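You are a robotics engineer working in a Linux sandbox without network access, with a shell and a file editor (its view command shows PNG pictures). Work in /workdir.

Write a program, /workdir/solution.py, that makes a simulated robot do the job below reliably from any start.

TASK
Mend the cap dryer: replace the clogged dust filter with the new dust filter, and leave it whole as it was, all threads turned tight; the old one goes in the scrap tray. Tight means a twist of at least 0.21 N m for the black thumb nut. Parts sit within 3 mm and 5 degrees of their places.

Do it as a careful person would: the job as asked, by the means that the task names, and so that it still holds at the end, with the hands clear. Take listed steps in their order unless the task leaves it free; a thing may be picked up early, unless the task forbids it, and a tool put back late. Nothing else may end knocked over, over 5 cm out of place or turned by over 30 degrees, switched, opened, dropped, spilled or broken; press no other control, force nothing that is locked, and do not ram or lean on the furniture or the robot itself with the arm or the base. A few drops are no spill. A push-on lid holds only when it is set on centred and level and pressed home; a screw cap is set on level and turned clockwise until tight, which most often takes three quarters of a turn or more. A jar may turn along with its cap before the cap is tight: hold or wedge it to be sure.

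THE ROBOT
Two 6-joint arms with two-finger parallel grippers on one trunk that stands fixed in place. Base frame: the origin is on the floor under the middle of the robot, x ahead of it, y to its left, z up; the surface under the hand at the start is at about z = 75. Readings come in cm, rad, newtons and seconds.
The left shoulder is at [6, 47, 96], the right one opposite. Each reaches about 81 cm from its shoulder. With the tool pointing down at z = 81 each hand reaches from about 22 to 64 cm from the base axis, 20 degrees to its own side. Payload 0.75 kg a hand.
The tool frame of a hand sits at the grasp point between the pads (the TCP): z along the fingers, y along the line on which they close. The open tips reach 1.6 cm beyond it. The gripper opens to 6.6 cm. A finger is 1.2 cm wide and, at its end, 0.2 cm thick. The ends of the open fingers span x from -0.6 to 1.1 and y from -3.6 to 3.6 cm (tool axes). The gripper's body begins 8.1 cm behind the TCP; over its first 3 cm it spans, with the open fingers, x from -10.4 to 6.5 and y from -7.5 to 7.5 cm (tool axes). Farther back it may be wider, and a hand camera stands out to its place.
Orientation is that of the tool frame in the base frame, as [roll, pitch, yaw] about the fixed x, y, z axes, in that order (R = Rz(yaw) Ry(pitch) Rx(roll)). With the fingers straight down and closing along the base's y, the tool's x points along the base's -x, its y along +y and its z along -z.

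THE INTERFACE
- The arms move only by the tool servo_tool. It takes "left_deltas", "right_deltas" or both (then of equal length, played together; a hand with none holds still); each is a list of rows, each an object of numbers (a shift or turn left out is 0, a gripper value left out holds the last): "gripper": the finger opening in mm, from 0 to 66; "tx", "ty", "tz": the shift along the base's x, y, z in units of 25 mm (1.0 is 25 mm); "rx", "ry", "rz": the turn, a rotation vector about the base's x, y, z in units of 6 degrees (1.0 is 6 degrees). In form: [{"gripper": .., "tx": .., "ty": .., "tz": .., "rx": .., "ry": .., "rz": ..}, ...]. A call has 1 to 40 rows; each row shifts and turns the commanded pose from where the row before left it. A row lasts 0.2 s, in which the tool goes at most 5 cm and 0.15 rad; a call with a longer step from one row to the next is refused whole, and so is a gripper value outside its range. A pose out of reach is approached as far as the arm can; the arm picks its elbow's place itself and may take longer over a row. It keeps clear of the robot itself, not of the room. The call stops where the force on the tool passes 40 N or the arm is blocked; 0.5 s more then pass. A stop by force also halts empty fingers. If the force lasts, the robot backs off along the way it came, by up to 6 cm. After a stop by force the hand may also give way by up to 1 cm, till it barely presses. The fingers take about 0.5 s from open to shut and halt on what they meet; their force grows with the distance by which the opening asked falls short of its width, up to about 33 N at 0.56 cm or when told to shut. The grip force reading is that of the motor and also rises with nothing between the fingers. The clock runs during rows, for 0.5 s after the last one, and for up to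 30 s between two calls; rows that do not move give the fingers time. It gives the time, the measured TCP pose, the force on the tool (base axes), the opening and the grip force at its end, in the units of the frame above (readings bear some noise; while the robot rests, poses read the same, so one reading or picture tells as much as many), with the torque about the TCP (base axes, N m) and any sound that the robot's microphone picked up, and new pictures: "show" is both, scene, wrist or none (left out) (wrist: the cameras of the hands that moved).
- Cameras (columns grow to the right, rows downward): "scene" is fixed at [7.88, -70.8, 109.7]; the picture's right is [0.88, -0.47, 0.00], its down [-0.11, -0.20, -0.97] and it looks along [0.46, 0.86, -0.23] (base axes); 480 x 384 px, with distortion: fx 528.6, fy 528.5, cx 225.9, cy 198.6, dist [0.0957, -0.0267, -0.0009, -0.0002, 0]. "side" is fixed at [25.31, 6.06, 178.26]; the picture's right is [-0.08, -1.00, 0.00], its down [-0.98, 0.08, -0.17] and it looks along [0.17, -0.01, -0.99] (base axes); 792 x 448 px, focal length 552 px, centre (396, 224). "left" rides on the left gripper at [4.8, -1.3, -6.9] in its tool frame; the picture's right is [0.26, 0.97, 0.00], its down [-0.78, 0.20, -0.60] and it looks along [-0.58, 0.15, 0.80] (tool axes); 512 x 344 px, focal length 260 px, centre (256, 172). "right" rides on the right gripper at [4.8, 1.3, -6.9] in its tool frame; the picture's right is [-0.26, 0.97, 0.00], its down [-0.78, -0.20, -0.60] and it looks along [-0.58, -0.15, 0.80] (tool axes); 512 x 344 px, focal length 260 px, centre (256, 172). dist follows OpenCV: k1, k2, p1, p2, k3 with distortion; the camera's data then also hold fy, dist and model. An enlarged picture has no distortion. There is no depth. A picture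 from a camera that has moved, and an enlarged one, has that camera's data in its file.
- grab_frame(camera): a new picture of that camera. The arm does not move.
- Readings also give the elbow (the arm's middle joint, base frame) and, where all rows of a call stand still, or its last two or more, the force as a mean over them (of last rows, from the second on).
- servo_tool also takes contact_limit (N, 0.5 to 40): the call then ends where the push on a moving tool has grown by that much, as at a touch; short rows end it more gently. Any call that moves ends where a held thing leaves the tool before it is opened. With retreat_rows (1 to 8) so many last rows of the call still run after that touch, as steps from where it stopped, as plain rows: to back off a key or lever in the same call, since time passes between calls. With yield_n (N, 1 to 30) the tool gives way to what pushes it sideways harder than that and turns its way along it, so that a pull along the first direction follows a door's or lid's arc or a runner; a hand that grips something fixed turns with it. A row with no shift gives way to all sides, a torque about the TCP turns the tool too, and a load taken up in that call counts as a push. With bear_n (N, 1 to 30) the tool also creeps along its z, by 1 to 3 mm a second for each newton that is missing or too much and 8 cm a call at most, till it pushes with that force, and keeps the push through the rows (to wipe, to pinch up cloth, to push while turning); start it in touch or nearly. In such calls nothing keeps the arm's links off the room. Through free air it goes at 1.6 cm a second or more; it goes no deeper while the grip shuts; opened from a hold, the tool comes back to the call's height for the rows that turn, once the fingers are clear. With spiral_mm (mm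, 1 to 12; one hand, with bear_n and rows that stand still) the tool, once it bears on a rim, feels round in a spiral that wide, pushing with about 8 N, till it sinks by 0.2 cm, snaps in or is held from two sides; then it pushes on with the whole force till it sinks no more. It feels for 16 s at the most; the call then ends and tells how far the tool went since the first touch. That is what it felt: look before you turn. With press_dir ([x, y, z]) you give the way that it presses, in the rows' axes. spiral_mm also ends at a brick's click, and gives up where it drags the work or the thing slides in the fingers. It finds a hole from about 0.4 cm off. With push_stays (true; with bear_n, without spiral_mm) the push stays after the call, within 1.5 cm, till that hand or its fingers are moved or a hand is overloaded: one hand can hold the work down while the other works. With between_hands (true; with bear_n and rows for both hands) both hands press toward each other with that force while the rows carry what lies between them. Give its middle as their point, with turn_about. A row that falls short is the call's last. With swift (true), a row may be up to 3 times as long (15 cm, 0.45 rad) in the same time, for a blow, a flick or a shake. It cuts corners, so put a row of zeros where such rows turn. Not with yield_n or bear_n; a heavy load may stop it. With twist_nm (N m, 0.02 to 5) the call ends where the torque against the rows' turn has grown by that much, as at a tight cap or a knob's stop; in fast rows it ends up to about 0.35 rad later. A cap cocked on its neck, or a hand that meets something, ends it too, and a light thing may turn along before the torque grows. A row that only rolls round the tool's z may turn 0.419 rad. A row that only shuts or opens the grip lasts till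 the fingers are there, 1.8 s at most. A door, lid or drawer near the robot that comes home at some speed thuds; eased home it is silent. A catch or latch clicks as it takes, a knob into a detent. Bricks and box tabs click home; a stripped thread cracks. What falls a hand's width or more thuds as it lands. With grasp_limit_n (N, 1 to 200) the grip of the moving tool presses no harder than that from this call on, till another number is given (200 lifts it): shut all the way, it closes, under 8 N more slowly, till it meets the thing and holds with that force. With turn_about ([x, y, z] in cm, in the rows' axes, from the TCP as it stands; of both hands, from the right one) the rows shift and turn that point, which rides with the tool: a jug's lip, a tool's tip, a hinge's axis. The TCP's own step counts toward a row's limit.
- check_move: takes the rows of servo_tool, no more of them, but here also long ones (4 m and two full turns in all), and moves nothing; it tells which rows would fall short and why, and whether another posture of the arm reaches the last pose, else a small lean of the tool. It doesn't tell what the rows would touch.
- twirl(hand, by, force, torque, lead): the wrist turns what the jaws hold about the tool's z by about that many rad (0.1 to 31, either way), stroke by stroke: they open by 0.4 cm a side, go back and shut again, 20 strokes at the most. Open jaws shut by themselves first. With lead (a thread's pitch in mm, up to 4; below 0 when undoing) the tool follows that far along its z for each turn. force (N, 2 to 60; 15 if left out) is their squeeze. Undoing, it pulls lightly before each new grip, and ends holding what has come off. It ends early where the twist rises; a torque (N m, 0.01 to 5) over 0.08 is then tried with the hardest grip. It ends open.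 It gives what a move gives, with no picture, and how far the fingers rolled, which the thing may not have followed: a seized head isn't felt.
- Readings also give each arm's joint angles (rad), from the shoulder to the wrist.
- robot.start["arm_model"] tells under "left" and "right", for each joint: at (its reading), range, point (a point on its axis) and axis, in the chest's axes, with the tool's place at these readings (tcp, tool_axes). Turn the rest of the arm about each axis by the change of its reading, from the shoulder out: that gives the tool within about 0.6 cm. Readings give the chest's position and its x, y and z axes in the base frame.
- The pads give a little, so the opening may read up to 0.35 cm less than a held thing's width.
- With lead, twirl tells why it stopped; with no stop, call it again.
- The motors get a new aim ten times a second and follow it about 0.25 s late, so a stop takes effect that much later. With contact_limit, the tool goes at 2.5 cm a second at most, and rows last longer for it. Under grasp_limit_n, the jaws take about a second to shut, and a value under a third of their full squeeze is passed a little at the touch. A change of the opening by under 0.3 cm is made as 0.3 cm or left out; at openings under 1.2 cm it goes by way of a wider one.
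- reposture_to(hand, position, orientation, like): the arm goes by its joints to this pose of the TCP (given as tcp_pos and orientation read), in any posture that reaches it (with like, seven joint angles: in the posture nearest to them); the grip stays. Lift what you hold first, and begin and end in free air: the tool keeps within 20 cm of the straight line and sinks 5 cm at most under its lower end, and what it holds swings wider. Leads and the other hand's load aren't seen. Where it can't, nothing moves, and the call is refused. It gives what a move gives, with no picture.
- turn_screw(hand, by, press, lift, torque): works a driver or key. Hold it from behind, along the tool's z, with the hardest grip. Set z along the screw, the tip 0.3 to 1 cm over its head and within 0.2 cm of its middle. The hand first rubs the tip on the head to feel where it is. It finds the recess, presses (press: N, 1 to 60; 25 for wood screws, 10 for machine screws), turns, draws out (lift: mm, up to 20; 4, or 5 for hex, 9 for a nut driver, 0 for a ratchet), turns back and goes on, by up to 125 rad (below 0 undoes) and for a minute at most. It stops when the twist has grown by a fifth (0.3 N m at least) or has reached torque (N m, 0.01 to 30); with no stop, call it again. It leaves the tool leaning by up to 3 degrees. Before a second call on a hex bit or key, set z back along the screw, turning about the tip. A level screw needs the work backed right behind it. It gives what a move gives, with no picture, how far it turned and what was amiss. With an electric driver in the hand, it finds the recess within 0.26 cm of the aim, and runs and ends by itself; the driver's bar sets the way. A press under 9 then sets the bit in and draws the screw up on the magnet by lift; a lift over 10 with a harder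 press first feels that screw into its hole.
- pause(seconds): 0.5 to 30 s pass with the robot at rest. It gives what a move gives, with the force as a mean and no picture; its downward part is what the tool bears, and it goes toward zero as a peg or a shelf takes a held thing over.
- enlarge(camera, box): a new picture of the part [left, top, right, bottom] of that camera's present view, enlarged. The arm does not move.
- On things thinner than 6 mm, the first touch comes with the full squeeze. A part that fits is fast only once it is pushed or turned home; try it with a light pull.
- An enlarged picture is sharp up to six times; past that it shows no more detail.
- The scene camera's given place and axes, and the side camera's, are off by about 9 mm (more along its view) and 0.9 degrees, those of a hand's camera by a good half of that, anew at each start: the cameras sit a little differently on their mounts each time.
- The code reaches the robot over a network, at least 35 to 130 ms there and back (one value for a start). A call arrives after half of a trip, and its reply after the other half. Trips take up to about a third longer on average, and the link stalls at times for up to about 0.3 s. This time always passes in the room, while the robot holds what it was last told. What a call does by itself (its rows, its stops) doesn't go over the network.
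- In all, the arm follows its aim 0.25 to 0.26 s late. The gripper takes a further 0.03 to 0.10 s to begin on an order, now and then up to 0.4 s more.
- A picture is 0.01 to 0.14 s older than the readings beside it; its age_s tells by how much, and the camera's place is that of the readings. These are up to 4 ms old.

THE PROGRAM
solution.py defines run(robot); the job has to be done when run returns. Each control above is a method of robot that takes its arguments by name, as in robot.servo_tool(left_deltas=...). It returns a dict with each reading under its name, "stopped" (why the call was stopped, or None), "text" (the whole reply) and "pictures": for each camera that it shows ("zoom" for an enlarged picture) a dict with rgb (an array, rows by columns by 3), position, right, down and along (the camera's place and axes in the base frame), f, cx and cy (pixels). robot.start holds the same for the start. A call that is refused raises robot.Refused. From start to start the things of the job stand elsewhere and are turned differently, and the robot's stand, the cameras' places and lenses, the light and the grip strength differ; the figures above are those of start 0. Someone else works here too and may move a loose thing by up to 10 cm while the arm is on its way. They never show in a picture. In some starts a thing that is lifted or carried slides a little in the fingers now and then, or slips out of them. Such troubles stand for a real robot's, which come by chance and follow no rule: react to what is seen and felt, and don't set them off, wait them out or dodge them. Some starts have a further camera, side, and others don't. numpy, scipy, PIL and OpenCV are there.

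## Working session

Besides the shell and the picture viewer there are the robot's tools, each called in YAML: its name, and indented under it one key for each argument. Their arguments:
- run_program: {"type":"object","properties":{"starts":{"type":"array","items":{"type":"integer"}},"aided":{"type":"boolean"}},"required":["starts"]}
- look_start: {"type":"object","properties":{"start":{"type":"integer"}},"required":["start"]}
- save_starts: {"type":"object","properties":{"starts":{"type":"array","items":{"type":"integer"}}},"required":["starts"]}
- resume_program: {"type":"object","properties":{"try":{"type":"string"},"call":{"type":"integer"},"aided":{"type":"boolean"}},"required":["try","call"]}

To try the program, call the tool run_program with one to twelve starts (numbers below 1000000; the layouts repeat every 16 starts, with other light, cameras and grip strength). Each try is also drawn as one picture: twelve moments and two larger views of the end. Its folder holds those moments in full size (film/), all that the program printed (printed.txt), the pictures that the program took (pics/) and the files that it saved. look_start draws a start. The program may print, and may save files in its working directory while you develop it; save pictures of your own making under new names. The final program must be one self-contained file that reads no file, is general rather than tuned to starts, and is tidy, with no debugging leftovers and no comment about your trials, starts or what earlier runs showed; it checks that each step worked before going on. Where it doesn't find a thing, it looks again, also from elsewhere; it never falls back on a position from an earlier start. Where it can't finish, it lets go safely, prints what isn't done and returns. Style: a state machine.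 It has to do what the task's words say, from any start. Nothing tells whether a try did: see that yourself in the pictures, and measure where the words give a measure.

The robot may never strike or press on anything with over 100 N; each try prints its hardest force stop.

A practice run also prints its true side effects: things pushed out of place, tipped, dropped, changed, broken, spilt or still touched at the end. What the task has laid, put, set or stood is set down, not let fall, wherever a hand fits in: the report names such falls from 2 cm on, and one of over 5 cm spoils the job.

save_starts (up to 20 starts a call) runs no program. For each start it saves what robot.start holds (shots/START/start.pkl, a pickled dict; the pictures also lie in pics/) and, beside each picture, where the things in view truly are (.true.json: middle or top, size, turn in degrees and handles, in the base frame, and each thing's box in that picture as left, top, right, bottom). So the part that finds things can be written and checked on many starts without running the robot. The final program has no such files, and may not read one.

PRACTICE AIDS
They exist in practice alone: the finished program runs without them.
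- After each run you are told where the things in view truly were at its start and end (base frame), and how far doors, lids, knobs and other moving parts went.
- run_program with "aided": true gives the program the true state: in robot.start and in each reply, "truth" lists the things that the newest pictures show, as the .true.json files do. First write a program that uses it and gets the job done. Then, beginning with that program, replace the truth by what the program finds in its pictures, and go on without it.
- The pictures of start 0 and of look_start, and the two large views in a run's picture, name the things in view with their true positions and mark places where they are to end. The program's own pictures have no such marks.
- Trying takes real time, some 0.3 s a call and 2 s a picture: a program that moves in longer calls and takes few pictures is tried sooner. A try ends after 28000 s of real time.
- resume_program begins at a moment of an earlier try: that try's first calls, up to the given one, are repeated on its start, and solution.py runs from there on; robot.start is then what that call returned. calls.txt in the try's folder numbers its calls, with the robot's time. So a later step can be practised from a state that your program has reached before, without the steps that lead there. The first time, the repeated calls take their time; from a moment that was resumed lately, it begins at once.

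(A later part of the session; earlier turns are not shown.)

View /workdir/v/a.png

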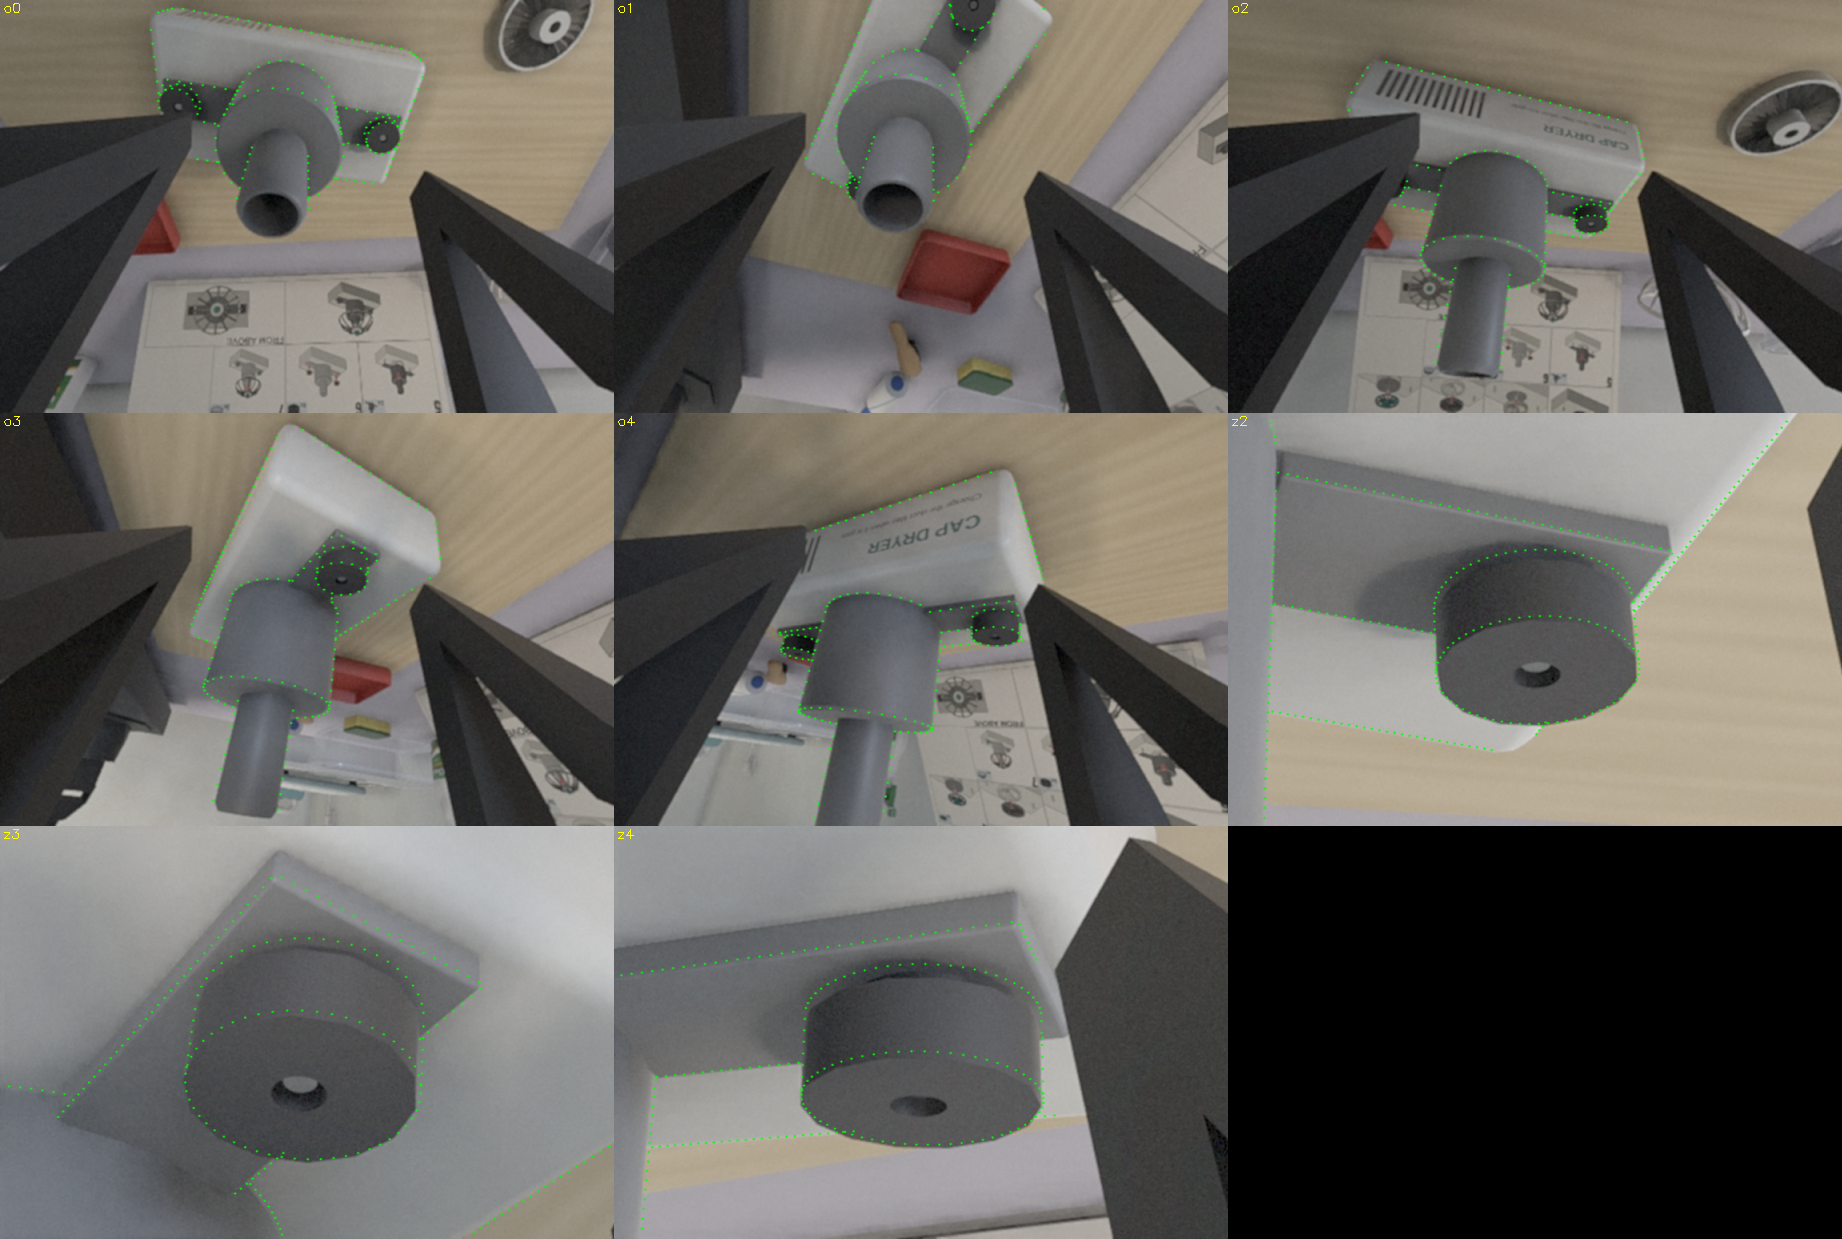

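```bash
cd /workdir; head -18 runs/010_start4/calls.txt | tail -8;  sed -n 50,58p runs/010_start4/calls.txt; python3 -c "
import pickle
L=pickle.load(open('runs/010_start4/log.pkl','rb'))
for n,kw,r in L:
    if n=='twirl': print(kw,r['text'][-200:].replace('\n',' | '),[ (t['centre'],t['yaw'],t['tilt']) for t in r['truth'] if 'cage' in t['name']])
"
```

```text
11 9.6 s grab_frame
12 12.8 s servo_tool
13 13.5 s servo_tool
14 13.6 s grab_frame
15 15.6 s servo_tool
16 16.4 s servo_tool
17 17.2 s servo_tool
18 17.9 s servo_tool
50 44.7 s servo_tool
51 45.4 s servo_tool
52 46.2 s servo_tool
53 59.7 s twirl
54 126.3 s twirl
55 128.3 s twirl
56 129.3 s servo_tool
57 133.1 s servo_tool
58 135.9 s servo_tool
{'hand': 'left', 'by': 1.0, 'lead': np.float64(1.0)}  0.0, 1.84, 0.01, 1.574, 0.641] | right_elbow: [3.9, -48.49, 126.51] | chest position: [-0.01, 0.02, 95.97] | chest axes: [[1.0, 0.0, 0.0], [0.0, 1.0, 0.0], [0.0, 0.0, 1.0]] | fingers rolled: 0.995 | strokes: 2 [([45.3, 33.6, 79.7], -127.0, 0)]
{'hand': 'left', 'by': 2.0, 'lead': np.float64(1.0)}  | right_elbow: [3.9, -48.6, 126.5] | chest position: [-0.01, 0.02, 95.97] | chest axes: [[1.0, 0.0, 0.0], [0.0, 1.0, 0.0], [0.0, 0.0, 1.0]] | fingers rolled: 1.85 | strokes: 4 | stopped: the grip shut on nothing [([45.5, 33.5, 79.8], 127.0, 0)]
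{'hand': 'left', 'by': -4.0, 'lead': np.float64(-1.0)} ow: [3.9, -48.6, 126.5] | chest position: [-0.01, 0.02, 95.97] | chest axes: [[1.0, 0.0, 0.0], [0.0, 1.0, 0.0], [0.0, 0.0, 1.0]] | fingers rolled: 0.0 | strokes: 0 | stopped: the jaws are shut, and hold nothing [([45.4, 33.5, 79.8], 127.0, 0)]
```

View /workdir/runs/010_start4/film.png

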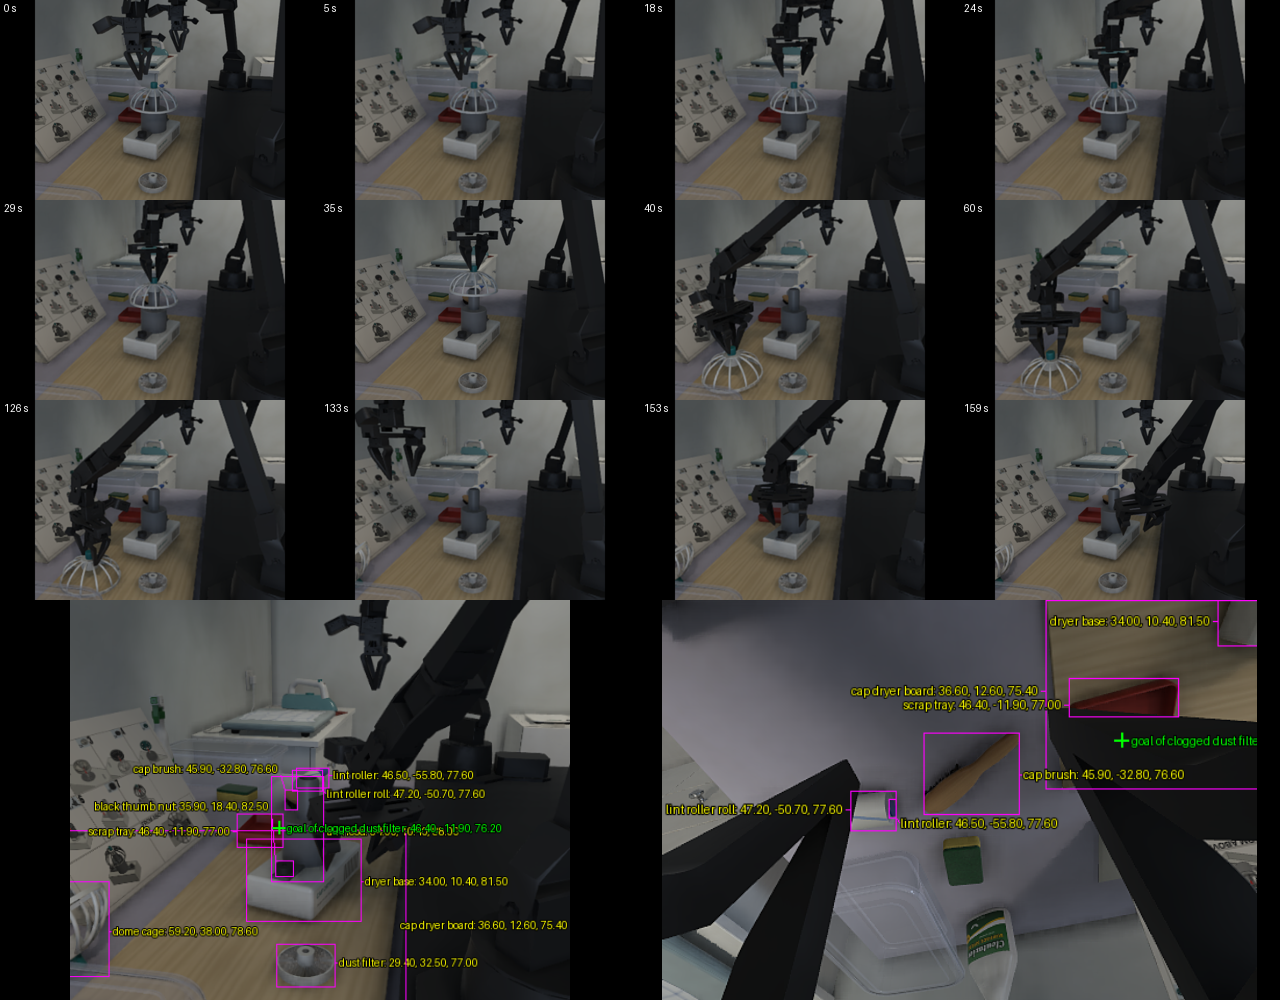

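```bash
cd /workdir; ls; ls src dev tools runs; wc -l src/*.py dev/*.py; cat src/a_math.py src/b_solids.py src/c_vision.py
```

```text
dev
pics
runs
shots
solution.py
src
start0
tools
v
dev:
__pycache__
err0.py
fing0.py
geo0.py
hdr.py
lib0.py
load.py
rec.py

runs:
002_start6
003_start7
004_start7
005_start0
006_start7
007_start15
007_start4
007_start8
008_start8
009_start4
010_start4

src:
a_math.py
b_solids.py
c_vision.py
d_hand.py
e_chain.py
f_arm.py
g_belief.py

tools:
__pycache__
mont.py
summ.py
   70 src/a_math.py
  136 src/b_solids.py
  149 src/c_vision.py
   72 src/d_hand.py
   37 src/e_chain.py
  160 src/f_arm.py
   64 src/g_belief.py
    7 dev/err0.py
   80 dev/fing0.py
   16 dev/geo0.py
    8 dev/hdr.py
   40 dev/lib0.py
    8 dev/load.py
   40 dev/rec.py
  887 total
import math

import cv2
import numpy as np
from scipy.spatial.transform import Rotation

# ---------------------------------------------------------------- poses (cm, rad)

UP = np.array([0.0, 0.0, 1.0])


def rot(vector):
    return cv2.Rodrigues(np.asarray(vector, float))[0]


def rotvec(matrix):
    return Rotation.from_matrix(matrix).as_rotvec()


def pose(position=(0, 0, 0), rotation=None):
    T = np.eye(4)
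    T[:3, 3] = position
    if rotation is not None:
        T[:3, :3] = rotation
    return T


def upright(x, y, z, yaw=0.0):
    return pose((x, y, z), rot((0, 0, yaw)))


def inv(T):
    return pose(-T[:3, :3].T @ T[:3, 3], T[:3, :3].T)


def apply(T, points):
    return np.asarray(points, float) @ T[:3, :3].T + T[:3, 3]


def nudged(T, twist):
    """T shifted by twist[:3] and turned about its own origin by twist[3:], both in the outer axes."""
    return pose(T[:3, 3] + twist[:3], rot(twist[3:]) @ T[:3, :3])


def twist_between(A, B):
    return np.r_[B[:3, 3] - A[:3, 3], rotvec(B[:3, :3] @ A[:3, :3].T)]


def yaw_of(T):
    return math.atan2(T[1, 0], T[0, 0])


def tilt_of(T):
    return math.acos(min(1.0, max(-1.0, T[2, 2])))


def wrap(angle, period=2 * math.pi):
    return (angle + period / 2) % period - period / 2


def norm(v):
    return float(np.linalg.norm(v))


def unit(v):
    return v / np.maximum(np.linalg.norm(v, axis=-1, keepdims=True), 1e-9)


def skew(v):
    return np.array([[0, -v[2], v[1]], [v[2], 0, -v[0]], [-v[1], v[0], 0]])
# ---------------------------------------------------------------- solids: their outlines, and what they hide


def line_samples(a, b, outward, step):
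    """Rows of point, tangent and outward direction along a straight edge."""
    a, b = np.asarray(a, float), np.asarray(b, float)
    n = max(1, int(norm(b - a) / step))
    points = a + ((np.arange(n) + 0.5) / n)[:, None] * (b - a)
    return np.hstack([points, np.tile(np.r_[unit(b - a), outward], (n, 1))])


def stack(rows):
    return np.vstack(rows) if rows else np.zeros((0, 9))


def crosses_planes(normals, offsets, eye, points):
    """Whether the sight lines to the points pass through the convex region normals . x <= offsets."""
    room = offsets - normals @ eye
    rate = (points - eye) @ normals.T
    rate = np.where(np.abs(rate) < 1e-9, 1e-9, rate)
    reach = room / rate
    enter = np.where(rate < 0, reach, 0.0).max(axis=1)
    leave = np.where(rate > 0, reach, 1.0).min(axis=1)
    return np.maximum(enter, 0.0) < np.minimum(leave, 1.0)


class Convex:
    """A convex region that hides things and has no outline."""

    def __init__(self, planes):
        planes = np.array(planes, float)
        self.normals, self.offsets = planes[:, :3], planes[:, 3]

    def outline(self, eye, step):
        return stack([])

    def hides(self, eye, points, grow):
        return crosses_planes(self.normals, self.offsets + grow, eye, points)


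class Box:
    """An upright box with rounded edges; drawn says which edges of a sharp one show."""

    def __init__(self, half_x, half_y, bottom, top, radius=0.0, x=0.0, drawn="all"):
        self.middle = np.array([x, 0.0, (bottom + top) / 2])
        self.half = np.array([half_x, half_y, (top - bottom) / 2])
        self.radius, self.drawn = radius, drawn

    def outline(self, eye, step):
        eye, core, rows, axes = eye - self.middle, self.half - self.radius, [], np.eye(3)
        for k, i, j in ((0, 1, 2), (1, 0, 2), (2, 0, 1)):
            for si in (-1, 1):
                for sj in (-1, 1):
                    on_top = k != 2 and sj > 0
                    if self.drawn == "none" or (self.drawn == "top" and not on_top):
                        continue
                    corner = si * core[i] * axes[i] + sj * core[j] * axes[j]
                    u, v = si * eye[i] - core[i], sj * eye[j] - core[j]
                    if self.radius:
                        spread = math.acos(min(1.0, self.radius / math.hypot(u, v)))
                        angles = [wrap(math.atan2(v, u) + s * spread) for s in (-1, 1)]
                        angles = [a for a in angles if 0 <= a <= math.pi / 2]
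                    elif u > 0 or v > 0:
                        angles = [0.0 if v > 0 else math.pi / 2]
                    else:
                        angles = []
                    for a in angles:
                        out = si * math.cos(a) * axes[i] + sj * math.sin(a) * axes[j]
                        at = self.middle + corner + self.radius * out
                        rows.append(line_samples(at - core[k] * axes[k], at + core[k] * axes[k], out, step))
        return stack(rows)

    def hides(self, eye, points, grow):
        half = self.half - 0.3 * self.radius + grow
        return crosses_planes(np.vstack([np.eye(3), -np.eye(3)]), np.r_[half, half],
                              eye - self.middle, points - self.middle)


class Ring:
    """A level circle that hides nothing; with facing, only its near (+1) or far (-1) half shows."""

    def __init__(self, radius, z, x=0.0, facing=0):
        self.radius, self.middle, self.facing = radius, np.array([x, 0.0, z]), facing

    def outline(self, eye, step):
        n = max(16, int(2 * math.pi * self.radius / step))
        a = 2 * math.pi * (np.arange(n) + 0.5) / n
        out = np.c_[np.cos(a), np.sin(a), np.zeros(n)]
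        rows = np.c_[self.middle + self.radius * out, np.cross(UP, out), out]
        return rows[self.facing * (out @ (eye - self.middle) - self.radius) >= 0]

    def hides(self, eye, points, grow):
        return np.zeros(len(points), bool)


class Cylinder:
    """An upright cylinder; drawn names its edges that show: t(op), n(ear top), f(ar top), s(ides), b(ottom)."""

    def __init__(self, radius, bottom, top, x=0.0, drawn="tsb"):
        self.radius, self.bottom, self.top, self.x, self.drawn = radius, bottom, top, x, drawn

    def outline(self, eye, step):
        rims = {"t": (self.top, 0), "n": (self.top, 1), "f": (self.top, -1), "b": (self.bottom, 1)}
        rows = [Ring(self.radius, z, self.x, facing).outline(eye, step)
                for key, (z, facing) in rims.items() if key in self.drawn]
        away = math.hypot(eye[0] - self.x, eye[1])
        if "s" in self.drawn and away > 1.1 * self.radius:
            for side in (-1, 1):
                a = math.atan2(eye[1], eye[0] - self.x) + side * math.acos(self.radius / away)
                out = np.array([math.cos(a), math.sin(a), 0.0])
                foot = self.radius * out + (self.x, 0, 0)
                rows.append(line_samples(foot + self.bottom * UP, foot + self.top * UP, out, step))
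        return stack(rows)

    def hides(self, eye, points, grow):
        start, way = eye - (self.x, 0, 0), points - eye
        a = np.maximum((way[:, :2] ** 2).sum(axis=1), 1e-9)
        b = way[:, :2] @ start[:2]
        gap = b * b - a * (start[:2] @ start[:2] - (self.radius + grow) ** 2)
        root = np.sqrt(np.maximum(gap, 0))
        rise = np.where(np.abs(way[:, 2]) < 1e-9, 1e-9, way[:, 2])
        s0, s1 = (self.bottom - grow - start[2]) / rise, (self.top + grow - start[2]) / rise
        enter = np.maximum.reduce([(-b - root) / a, np.minimum(s0, s1), np.zeros(len(a))])
        leave = np.minimum.reduce([(-b + root) / a, np.maximum(s0, s1), np.ones(len(a))])
        return (gap > 0) & (enter < leave)


def hidden(things, eye, points, grow):
    """Which points lie behind any of the things, given as (solids, pose)."""
    mask = np.zeros(len(points), bool)
    for solids, T in things:
        back = inv(T)
        local_eye, local = apply(back, eye), apply(back, points)
        for solid in solids:
            mask |= solid.hides(local_eye, local, grow)
    return mask
# ---------------------------------------------------------------- pictures, and fitting solids to their edges


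class View:
    """One picture; camera is the pose (right, down, along) it is believed to be taken from."""

    def __init__(self, picture, camera=None, screens=()):
        self.rgb = picture["rgb"]
        self.f, self.centre = float(picture["f"]), np.array([picture["cx"], picture["cy"]], float)
        self.size = np.array(self.rgb.shape[1::-1], float)
        if camera is None:
            camera = pose(picture["position"], np.array([picture[k] for k in ("right", "down", "along")]).T)
        self.camera, self.screens = camera, list(screens)
        root = np.sqrt(self.rgb.astype(np.float32) + 4)
        r, g, b = cv2.split(root)
        light = (r + g + b) / 3
        self.tones = cv2.merge([cv2.GaussianBlur(light, (0, 0), 0.7),
                                cv2.GaussianBlur(10 * (r - b) / light, (0, 0), 1.2),
                                cv2.GaussianBlur(6 * (r + b - 2 * g) / light, (0, 0), 1.2)])

    @property
    def eye(self):
        return self.camera[:3, 3]

    def project(self, points):
        local = (np.asarray(points, float) - self.eye) @ self.camera[:3, :3]
        depth = np.maximum(local[..., 2:], 0.05)
        return self.f * local[..., :2] / depth + self.centre, depth[..., 0]

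    def rays(self, pixels):
        pixels = np.asarray(pixels, float)
        local = np.concatenate([(pixels - self.centre) / self.f, np.ones(pixels.shape[:-1] + (1,))], axis=-1)
        return local @ self.camera[:3, :3].T

    def on_level(self, pixels, z):
        rays = self.rays(pixels)
        return self.eye + rays * ((z - self.eye[2]) / np.minimum(rays[..., 2:], -1e-3))

    def inside(self, pixels, margin=2.0):
        return ((pixels > margin) & (pixels < self.size - margin)).all(axis=-1)

    def sample(self, pixels, image=None):
        grid = (np.asarray(pixels) - 0.5).astype(np.float32)
        return cv2.remap(self.tones if image is None else image, grid, None, cv2.INTER_LINEAR,
                         borderMode=cv2.BORDER_REPLICATE)

    def normals(self, rows):
        """Pixels of edge samples, and the edges' outward normals in the picture."""
        pixels = self.project(rows[:, :3])[0]
        along = unit(self.project(rows[:, :3] + 0.01 * rows[:, 3:6])[0] - pixels)
        across = np.c_[-along[:, 1], along[:, 0]]
        outward = self.project(rows[:, :3] + 0.01 * rows[:, 6:9])[0] - pixels
        return pixels, across * np.where((outward * across).sum(axis=1) < 0, -1, 1)[:, None]

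    def profiles(self, pixels, normals, reach):
        """Offsets across the edges, and the change of the three tones there."""
        offsets = np.arange(-math.ceil(reach) - 1.5, math.ceil(reach) + 1.6, 0.5)
        line = pixels[:, None] + offsets[None, :, None] * normals[:, None]
        along = np.c_[-normals[:, 1], normals[:, 0]][:, None]
        tones = sum(self.sample(line + k * along) for k in (-1.5, 0, 1.5)) / 3
        return offsets[2:-2], tones[:, 4:] - tones[:, :-4]


def visible_outline(view, solids, T, others=(), spacing=5.0):
    """Edge samples of the solids at T that the view shows, in the outer frame."""
    eye = apply(inv(T), view.eye)
    step = spacing * max(norm(eye), 8.0) / view.f
    rows = stack([solid.outline(eye, step) for solid in solids])
    rows = np.c_[apply(T, rows[:, :3]), rows[:, 3:6] @ T[:3, :3].T, rows[:, 6:] @ T[:3, :3].T]
    pixels, depth = view.project(rows[:, :3])
    rows = rows[view.inside(pixels, 3.0) & (depth > 2.0)]
    rows = rows[~hidden([(solids, T)], view.eye, rows[:, :3], -0.04)]
    return rows[~hidden(list(others) + view.screens, view.eye, rows[:, :3], 0.1)]


def nearest_edges(view, pixels, normals, reach, polarity=0):
    """For each sample the offset of the likeliest edge within reach, and that edge's clarity (0 to 1)."""
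    offsets, change = view.profiles(pixels, normals, reach)
    strength = np.maximum(polarity * change[..., 0], 0) if polarity else np.linalg.norm(change, axis=-1)
    before, here, after = strength[:, :-2], strength[:, 1:-1], strength[:, 2:]
    clarity = here ** 2 / (here ** 2 + 0.45 ** 2)
    merit = np.where((here >= before) & (here > after), clarity, 0) * np.exp(-(offsets[1:-1] / reach) ** 2)
    k, best = np.arange(len(pixels)), merit.argmax(axis=1)
    a, b, c = before[k, best], here[k, best], after[k, best]
    found = offsets[1:-1][best] + 0.25 * np.clip((a - c) / np.minimum(a - 2 * b + c, -1e-6), -2, 2)
    return found, np.where((merit[k, best] > 0) & (b > 0.2), clarity[k, best], 0.0)


def pixel_gradients(view, points, normals):
    """How each pixel moves along its normal as its point moves."""
    pixels, depth = view.project(points)
    local = np.c_[view.f * normals, -((pixels - view.centre) * normals).sum(axis=1)] / depth[:, None]
    return local @ view.camera[:3, :3].T


class Fit:
    """A fitted pose, with the share and number of edge samples that agree, and what they tell of its twist."""

    def __init__(self, T, share, count, information):
        self.T, self.share, self.count, self.information = T, share, count, information


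def fit_edges(views, solids, start, prior, spread, others=(), reaches=(8, 5, 3, 2, 2), noise=1.0):
    """Fit the solids' pose to the views' edges; spread is the covariance of its twist about prior."""
    T, weight = start, np.linalg.inv(spread)
    share, count, information = 0.0, 0, np.zeros((6, 6))
    for reach in reaches:
        slopes, misses, clarity = [], [], []
        for view in views:
            rows = visible_outline(view, solids, T, others)
            if len(rows):
                pixels, normals = view.normals(rows)
                found, clear = nearest_edges(view, pixels, normals, reach)
                g = pixel_gradients(view, rows[:, :3], normals)
                slopes.append(np.c_[g, np.cross(rows[:, :3] - T[:3, 3], g)])
                misses.append(found)
                clarity.append(clear)
        if not slopes:
            return Fit(T, 0.0, 0, information)
        J, miss, clarity = np.vstack(slopes), np.concatenate(misses), np.concatenate(clarity)
        step, offset = np.zeros(6), twist_between(T, prior)
        for scale in (0.6, 0.4, 0.3, 0.25):
            w = clarity / (1 + ((miss - J @ step) / (scale * reach + 0.1)) ** 2) ** 2 / noise ** 2
            information = J.T @ (J * w[:, None])
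            step = np.linalg.solve(information + weight, J.T @ (w * miss) + weight @ offset)
        T = nudged(T, step)
        agree = (np.abs(miss - J @ step) < 1.0) & (clarity > 0.2)
        share, count = float(agree.mean()), int(agree.sum())
    return Fit(T, share, count, information)


def best_shifts(view, solids, T, reach, others=(), keep=3):
    """Shifts in pixels, up to reach, that lay the outline best on the picture's edges."""
    rows = visible_outline(view, solids, T, others, spacing=6.0)
    if len(rows) < 8:
        return [np.zeros(2)]
    pixels, normals = view.normals(rows)
    smooth = cv2.GaussianBlur(view.tones, (0, 0), 1.0)
    gx, gy = cv2.Sobel(smooth, -1, 1, 0) / 4, cv2.Sobel(smooth, -1, 0, 1) / 4
    xx, xy, yy = (gx * gx).sum(-1), (gx * gy).sum(-1), (gy * gy).sum(-1)
    field = np.dstack([xx - yy, 2 * xy]) / (xx + yy + 0.3 ** 2)[..., None]
    reach = int(reach)
    field = np.pad(field, ((reach, reach), (reach, reach), (0, 0)))
    score = np.zeros((2 * reach + 1, 2 * reach + 1), np.float32)
    for (u, v), (nx, ny) in zip(pixels.astype(int), normals):
        score += np.maximum(field[v:v + 2 * reach + 1, u:u + 2 * reach + 1] @ (nx * nx - ny * ny, 2 * nx * ny), 0)
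    peaks = np.argwhere(score >= cv2.dilate(score, np.ones((7, 7), np.uint8)))
    peaks = peaks[np.argsort(-score[peaks[:, 0], peaks[:, 1]])[:keep]]
    return list((peaks[:, ::-1] - reach).astype(float))
```

```bash
cd /workdir; cat src/d_hand.py src/e_chain.py src/f_arm.py
```

```text
# ---------------------------------------------------------------- the gripper as its own camera sees it

TIP_FRAME = pose((0.27, 0.0, 1.5), rot((0, 0.062, 0)))   # between the finger tips, in the tool frame


def finger_edges(opening):
    """Samples of the three straight edges of each finger that stand against the background."""
    rows = []
    for s in (-1, 1):
        y = opening / 2
        inner, outer = np.array([-0.273, s * 0.089, -1]), np.array([0.273, s * 0.423, -1])
        near, far = np.array([0.497, s * (y + 0.222), 0]), np.array([-0.497, s * y, 0])
        rows += [line_samples((-0.42, s * y, 0), (0.42, s * y, 0), (0, -0.3 * s, 1), 0.1),
                 line_samples(far + 0.15 * inner, far + 3.3 * inner, (-1, -0.3 * s, 0), 0.15),
                 line_samples(near + 0.15 * outer, near + 3.3 * outer, (1, 0.5 * s, 0), 0.15)]
    rows = stack(rows)
    R = TIP_FRAME[:3, :3]
    return np.c_[apply(TIP_FRAME, rows[:, :3]), rows[:, 3:6] @ R.T, rows[:, 6:] @ R.T]


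def finger_solids(opening):
    solids = []
    for s in (-1, 1):
        y = opening / 2
        solids.append(Convex([(0, 0, 1, 0), (0, 0, -1, 5.2), (1, 0, 0.273, 0.5), (-1, 0, 0.273, 0.5),
                              (0, -s, -0.089, -y), (0, s, 0.423, y + 0.23)]))
        solids.append(Convex([(0, 0, 1, -4.9), (0, 0, -1, 9), (1, 0, 0, 2.6), (-1, 0, 0, 2.4),
                              (1, 0, 1, -3.1), (0, -s, 0, -y - 0.4), (0, s, 0, y + 2.4)]))
    return solids


def fit_mount(shots, nominal):
    """The camera's pose in the tool frame from (picture, opening) pairs, and the share of edges that agree."""
    views = [(View(picture, nominal), finger_edges(opening)) for picture, opening in shots]
    axis = np.arange(-1.44, 1.45, 0.12)
    shifts = np.stack(np.meshgrid(axis, axis, axis), axis=-1).reshape(-1, 3)
    score = -0.02 * (shifts ** 2).sum(axis=1)
    for view, rows in views:
        rows, light = rows[::2], np.ascontiguousarray(np.log(view.tones[..., 0]))
        normals = view.normals(rows)[1]
        pixels = view.project(rows[None, :, :3] - shifts[:, None])[0]
        contrast = view.sample(pixels + 3 * normals, light) - view.sample(pixels - 3 * normals, light)
        score += np.clip(contrast, -0.3, 0.3).mean(axis=1)
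    mount = nudged(nominal, np.r_[shifts[score.argmax()], 0, 0, 0])
    weight, share = np.diag(1 / np.array([0.5] * 3 + [0.006] * 3) ** 2), 0.0
    for reach in (8, 5, 3, 2, 2):
        slopes, misses, clarity = [], [], []
        for view, rows in views:
            view.camera = mount
            rows = rows[view.inside(view.project(rows[:, :3])[0])]
            pixels, normals = view.normals(rows)
            found, clear = nearest_edges(view, pixels, normals, reach, polarity=1)
            g = -pixel_gradients(view, rows[:, :3], normals)
            slopes.append(np.c_[g, np.cross(rows[:, :3] - view.eye, g)])
            misses.append(found)
            clarity.append(clear)
        J, miss, clarity = np.vstack(slopes), np.concatenate(misses), np.concatenate(clarity)
        step = np.zeros(6)
        for scale in (0.6, 0.4, 0.25):
            w = clarity / (1 + ((miss - J @ step) / (scale * reach)) ** 2) ** 2
            step = np.linalg.solve(J.T @ (J * w[:, None]) + weight,
                                   J.T @ (w * miss) + weight @ twist_between(mount, nominal))
        mount = nudged(mount, step)
        share = float(((np.abs(miss - J @ step) < 1.0) & (clarity > 0.2)).mean())
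    return mount, share


def nominal_mount(side):
    s = 1 if side == "left" else -1
    along = unit(np.array([-0.577, s * 0.153, 0.802]))
    right = unit(np.cross(along, UP)) * 1.0
    return pose((4.77, -s * 1.26, -7.0), np.c_[right, np.cross(along, right), along])
# ---------------------------------------------------------------- arm kinematics

MOVING = [0, 1, 3, 4, 5, 6]   # the entries of a seven-angle reading that are joints


class Chain:
    def __init__(self, model, chest):
        self.home = np.array(model["at"], float)[MOVING]
        self.limits = np.array(model["range"], float)[MOVING]
        self.points = apply(chest, np.array(model["point"], float)[MOVING])
        self.axes = unit(np.array(model["axis"], float)[MOVING] @ chest[:3, :3].T)
        self.tool = chest @ pose(model["tcp"], Rotation.from_matrix(np.array(model["tool_axes"]).T).as_matrix())
        self.shoulder = self.points[1]

    def forward(self, q):
        """The tool's pose, its Jacobian and the joints' places."""
        R, t, points, axes = np.eye(3), np.zeros(3), [], []
        for point, axis, angle in zip(self.points, self.axes, q - self.home):
            points.append(R @ point + t)
            axes.append(R @ axis)
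            R = R @ rot(axis * angle)
            t = points[-1] - R @ point
        T, points, axes = pose(t, R) @ self.tool, np.array(points), np.array(axes)
        return T, np.vstack([np.cross(axes, T[:3, 3] - points).T, axes.T]), points

    def solve(self, T, q):
        """Joint angles near q that reach T, or None."""
        q, scale = np.array(q, float), np.array([1, 1, 1, 20, 20, 20.0])
        for _ in range(30):
            now, J, _ = self.forward(q)
            miss = twist_between(now, T) * scale
            if norm(miss) < 0.003:
                return q
            J = J * scale[:, None]
            step = J.T @ np.linalg.solve(J @ J.T + 0.05 * np.eye(6), miss)
            q += step * min(1.0, 0.5 / np.abs(step).max())
        return None
# ---------------------------------------------------------------- one arm

FRICTION_BAND = np.array([0.003, 0.011, 0.009, 0.002, 0.004, 0.003])   # how far each joint trails its command


def tool_at(point, heading, lean=0.0):
    """The tool with its finger tips about point. Its camera lies towards heading, and it leans that way."""
    c, s = math.cos(heading), math.sin(heading)
    R = np.array([[c, s, 0], [s, -c, 0], [0, 0, -1.0]]) @ rot((0, -lean, 0))
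    return pose(np.asarray(point, float) - R @ TIP_FRAME[:3, 3], R)


def row_of(twist, opening=None):
    row = dict(zip(("tx", "ty", "tz", "rx", "ry", "rz"), map(float, np.r_[twist[:3] / 2.5, np.degrees(twist[3:]) / 6])))
    if opening is not None:
        row["gripper"] = float(np.clip(10 * opening, 0, 66))
    return row


class Arm:
    """Moves the tool to true poses: the readings are corrected by the estimated joint offsets."""

    def __init__(self, robot, side):
        self.robot, self.side = robot, side
        chest = pose(robot.start["chest position"], np.array(robot.start["chest axes"], float).T)
        self.chain = Chain(robot.start["arm_model"][side], chest)
        self.mount = nominal_mount(side)
        self.offsets = np.zeros(6)
        self.slack = np.zeros(6)
        self.travel = np.zeros(6)
        self.q = self.chain.home
        self.load = None
        self.take_readings(robot.start)

    def take_readings(self, reply):
        def read(name):
            return np.array(reply[self.side + "_" + name], float)

        self.reading = pose(read("tcp_pos"), Rotation.from_euler("xyz", read("orientation")).as_matrix())
        q = read("joint angles")[MOVING]
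        T, self.jacobian, _ = self.chain.forward(q)
        q = q + np.clip(np.linalg.lstsq(self.jacobian, twist_between(T, self.reading), rcond=1e-4)[0], -0.005, 0.005)
        self.travel += np.abs(q - self.q)
        self.q, self.opening, self.force = q, float(read("gripper_width")), read("contact_force")
        self.moment, self.squeeze = read("moment"), float(read("finger_force"))

    @property
    def T(self):
        return self.chain.forward(self.q + self.offsets)[0]

    @property
    def tips(self):
        return apply(self.T, TIP_FRAME[:3, 3])

    def call(self, name, **arguments):
        reply = getattr(self.robot, name)(**arguments)
        self.take_readings(reply)
        return reply

    def play(self, twists, opening=None, **options):
        """Run rows, and keep track of where each joint stands within its friction band."""
        for k in range(0, len(twists), 40):
            part, before, command = twists[k:k + 40], self.q, self.reading
            reply = self.call("servo_tool", **{self.side + "_deltas": [row_of(t, opening) for t in part]}, **options)
            for twist in part:
                command = nudged(command, twist)
            moved = self.q - before
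            lag = np.linalg.lstsq(self.jacobian, twist_between(self.reading, command), rcond=1e-4)[0]
            self.slack = np.where(np.abs(moved) > 0.0025, np.sign(moved) * FRICTION_BAND,
                                  np.clip(self.slack + lag, -FRICTION_BAND, FRICTION_BAND))
            if reply["stopped"]:
                self.slack = np.zeros(6)
                break
        return reply

    def joints_for(self, T):
        """True joint angles that reach T within the joints' ranges, or None."""
        away = T[:2, 3] - self.chain.shoulder[:2]
        turn = np.sign(self.chain.axes[0, 2]) * math.atan2(away[1], away[0])
        roll = np.sign(self.chain.axes[5, 2]) * wrap(yaw_of(T) - math.atan2(-away[1], -away[0]))
        q = self.chain.solve(T, [turn, 0.3, 1.3, 0.0, 1.4, roll])
        if q is None:
            return None
        q[5] = wrap(q[5])
        inside = (q > self.chain.limits[:, 0] + 0.06) & (q < self.chain.limits[:, 1] - 0.06)
        return q if inside.all() else None

    def path(self, q_goal, speed):
        """Poses from here to the joint angles q_goal; the wrist goes straight."""
        q0 = self.q + self.offsets
        (A, _, a), (B, _, b) = self.chain.forward(q0), self.chain.forward(q_goal)
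        turn = np.abs(q_goal - q0)[3:].max() + abs(q_goal[0] - q0[0])
        n = max(1, math.ceil(max(norm(B[:3, 3] - A[:3, 3]) / speed, turn / 0.12 if turn > 1.2 else
                                 norm(twist_between(A, B)[3:]) / 0.11)))
        poses = [A]
        for share in np.arange(1, n + 1) / n:
            T, _, joints = self.chain.forward(q0 + share * (q_goal - q0))
            poses.append(pose(a[4] + share * (b[4] - a[4]) + T[:3, 3] - joints[4], T[:3, :3]))
        return poses

    def move(self, T, speed=3.0, opening=None, **options):
        """One move to the true pose T, allowing for the joints' friction."""
        q_goal = self.chain.solve(T, self.q + self.offsets) if norm(twist_between(self.T, T)[3:]) < 0.3 else None
        q_goal = self.joints_for(T) if q_goal is None else q_goal
        if q_goal is None:
            raise Trouble("a pose is out of the %s arm's reach" % self.side)
        step = q_goal - self.offsets - self.q
        wanted = np.where(np.abs(step) > 0.0008, np.sign(step) * FRICTION_BAND, self.slack)
        A, B = self.chain.forward(self.q + self.slack)[0], self.chain.forward(self.q + step + wanted)[0]
        poses = self.path(q_goal, speed)
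        first, last = twist_between(poses[0], A), twist_between(poses[-1], B)
        poses = [nudged(P, first + (last - first) * k / (len(poses) - 1)) for k, P in enumerate(poses)]
        return self.play([twist_between(P, Q) for P, Q in zip(poses, poses[1:])], opening, **options)

    def miss(self, T):
        return twist_between(self.T, T)

    def settle(self, T, within=0.08, tries=6, speed=3.0, opening=None, **options):
        """Move to T until the tool is within that distance of it."""
        reply = None
        for _ in range(tries):
            reply = self.move(T, speed, opening, **options)
            miss = self.miss(T)
            if reply["stopped"] or (norm(miss[:3]) < within and norm(miss[3:]) < 0.008 + 0.05 * within):
                break
        return reply

    def grip(self, opening, force=None, rows=1):
        options = {} if force is None else {"grasp_limit_n": force}
        return self.play([np.zeros(6)] * rows, opening, **options)

    def view_of(self, picture):
        T = self.T
        return View(picture, T @ self.mount, [(finger_solids(self.opening), T @ TIP_FRAME)])

    def look(self):
        self.play([np.zeros(6)])
        return self.view_of(self.robot.grab_frame(camera=self.side)["pictures"][self.side])

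    def look_closer(self, view, point, radius):
        """An enlarged picture of the ball of that radius about point."""
        pixel, depth = view.project(point)
        half = np.clip(view.f * radius / depth, view.size[1] / 12, view.size[1] / 2) * view.size / view.size[1]
        middle = np.clip(pixel, half, view.size - half)
        box = [int(round(v)) for v in np.r_[middle - half, middle + half]]
        return self.view_of(self.robot.enlarge(camera=self.side, box=box)["pictures"]["zoom"])

    def calibrate(self):
        """Find how the camera sits, from the fingers at two openings."""
        shots = []
        for opening in (3.0, 6.6):
            self.grip(opening)
            self.play([np.zeros(6)])
            shots.append((self.robot.grab_frame(camera=self.side)["pictures"][self.side], self.opening))
        self.mount, share = fit_mount(shots, nominal_mount(self.side))
        return share


class Trouble(Exception):
    """A step that can't go on as it is."""
```

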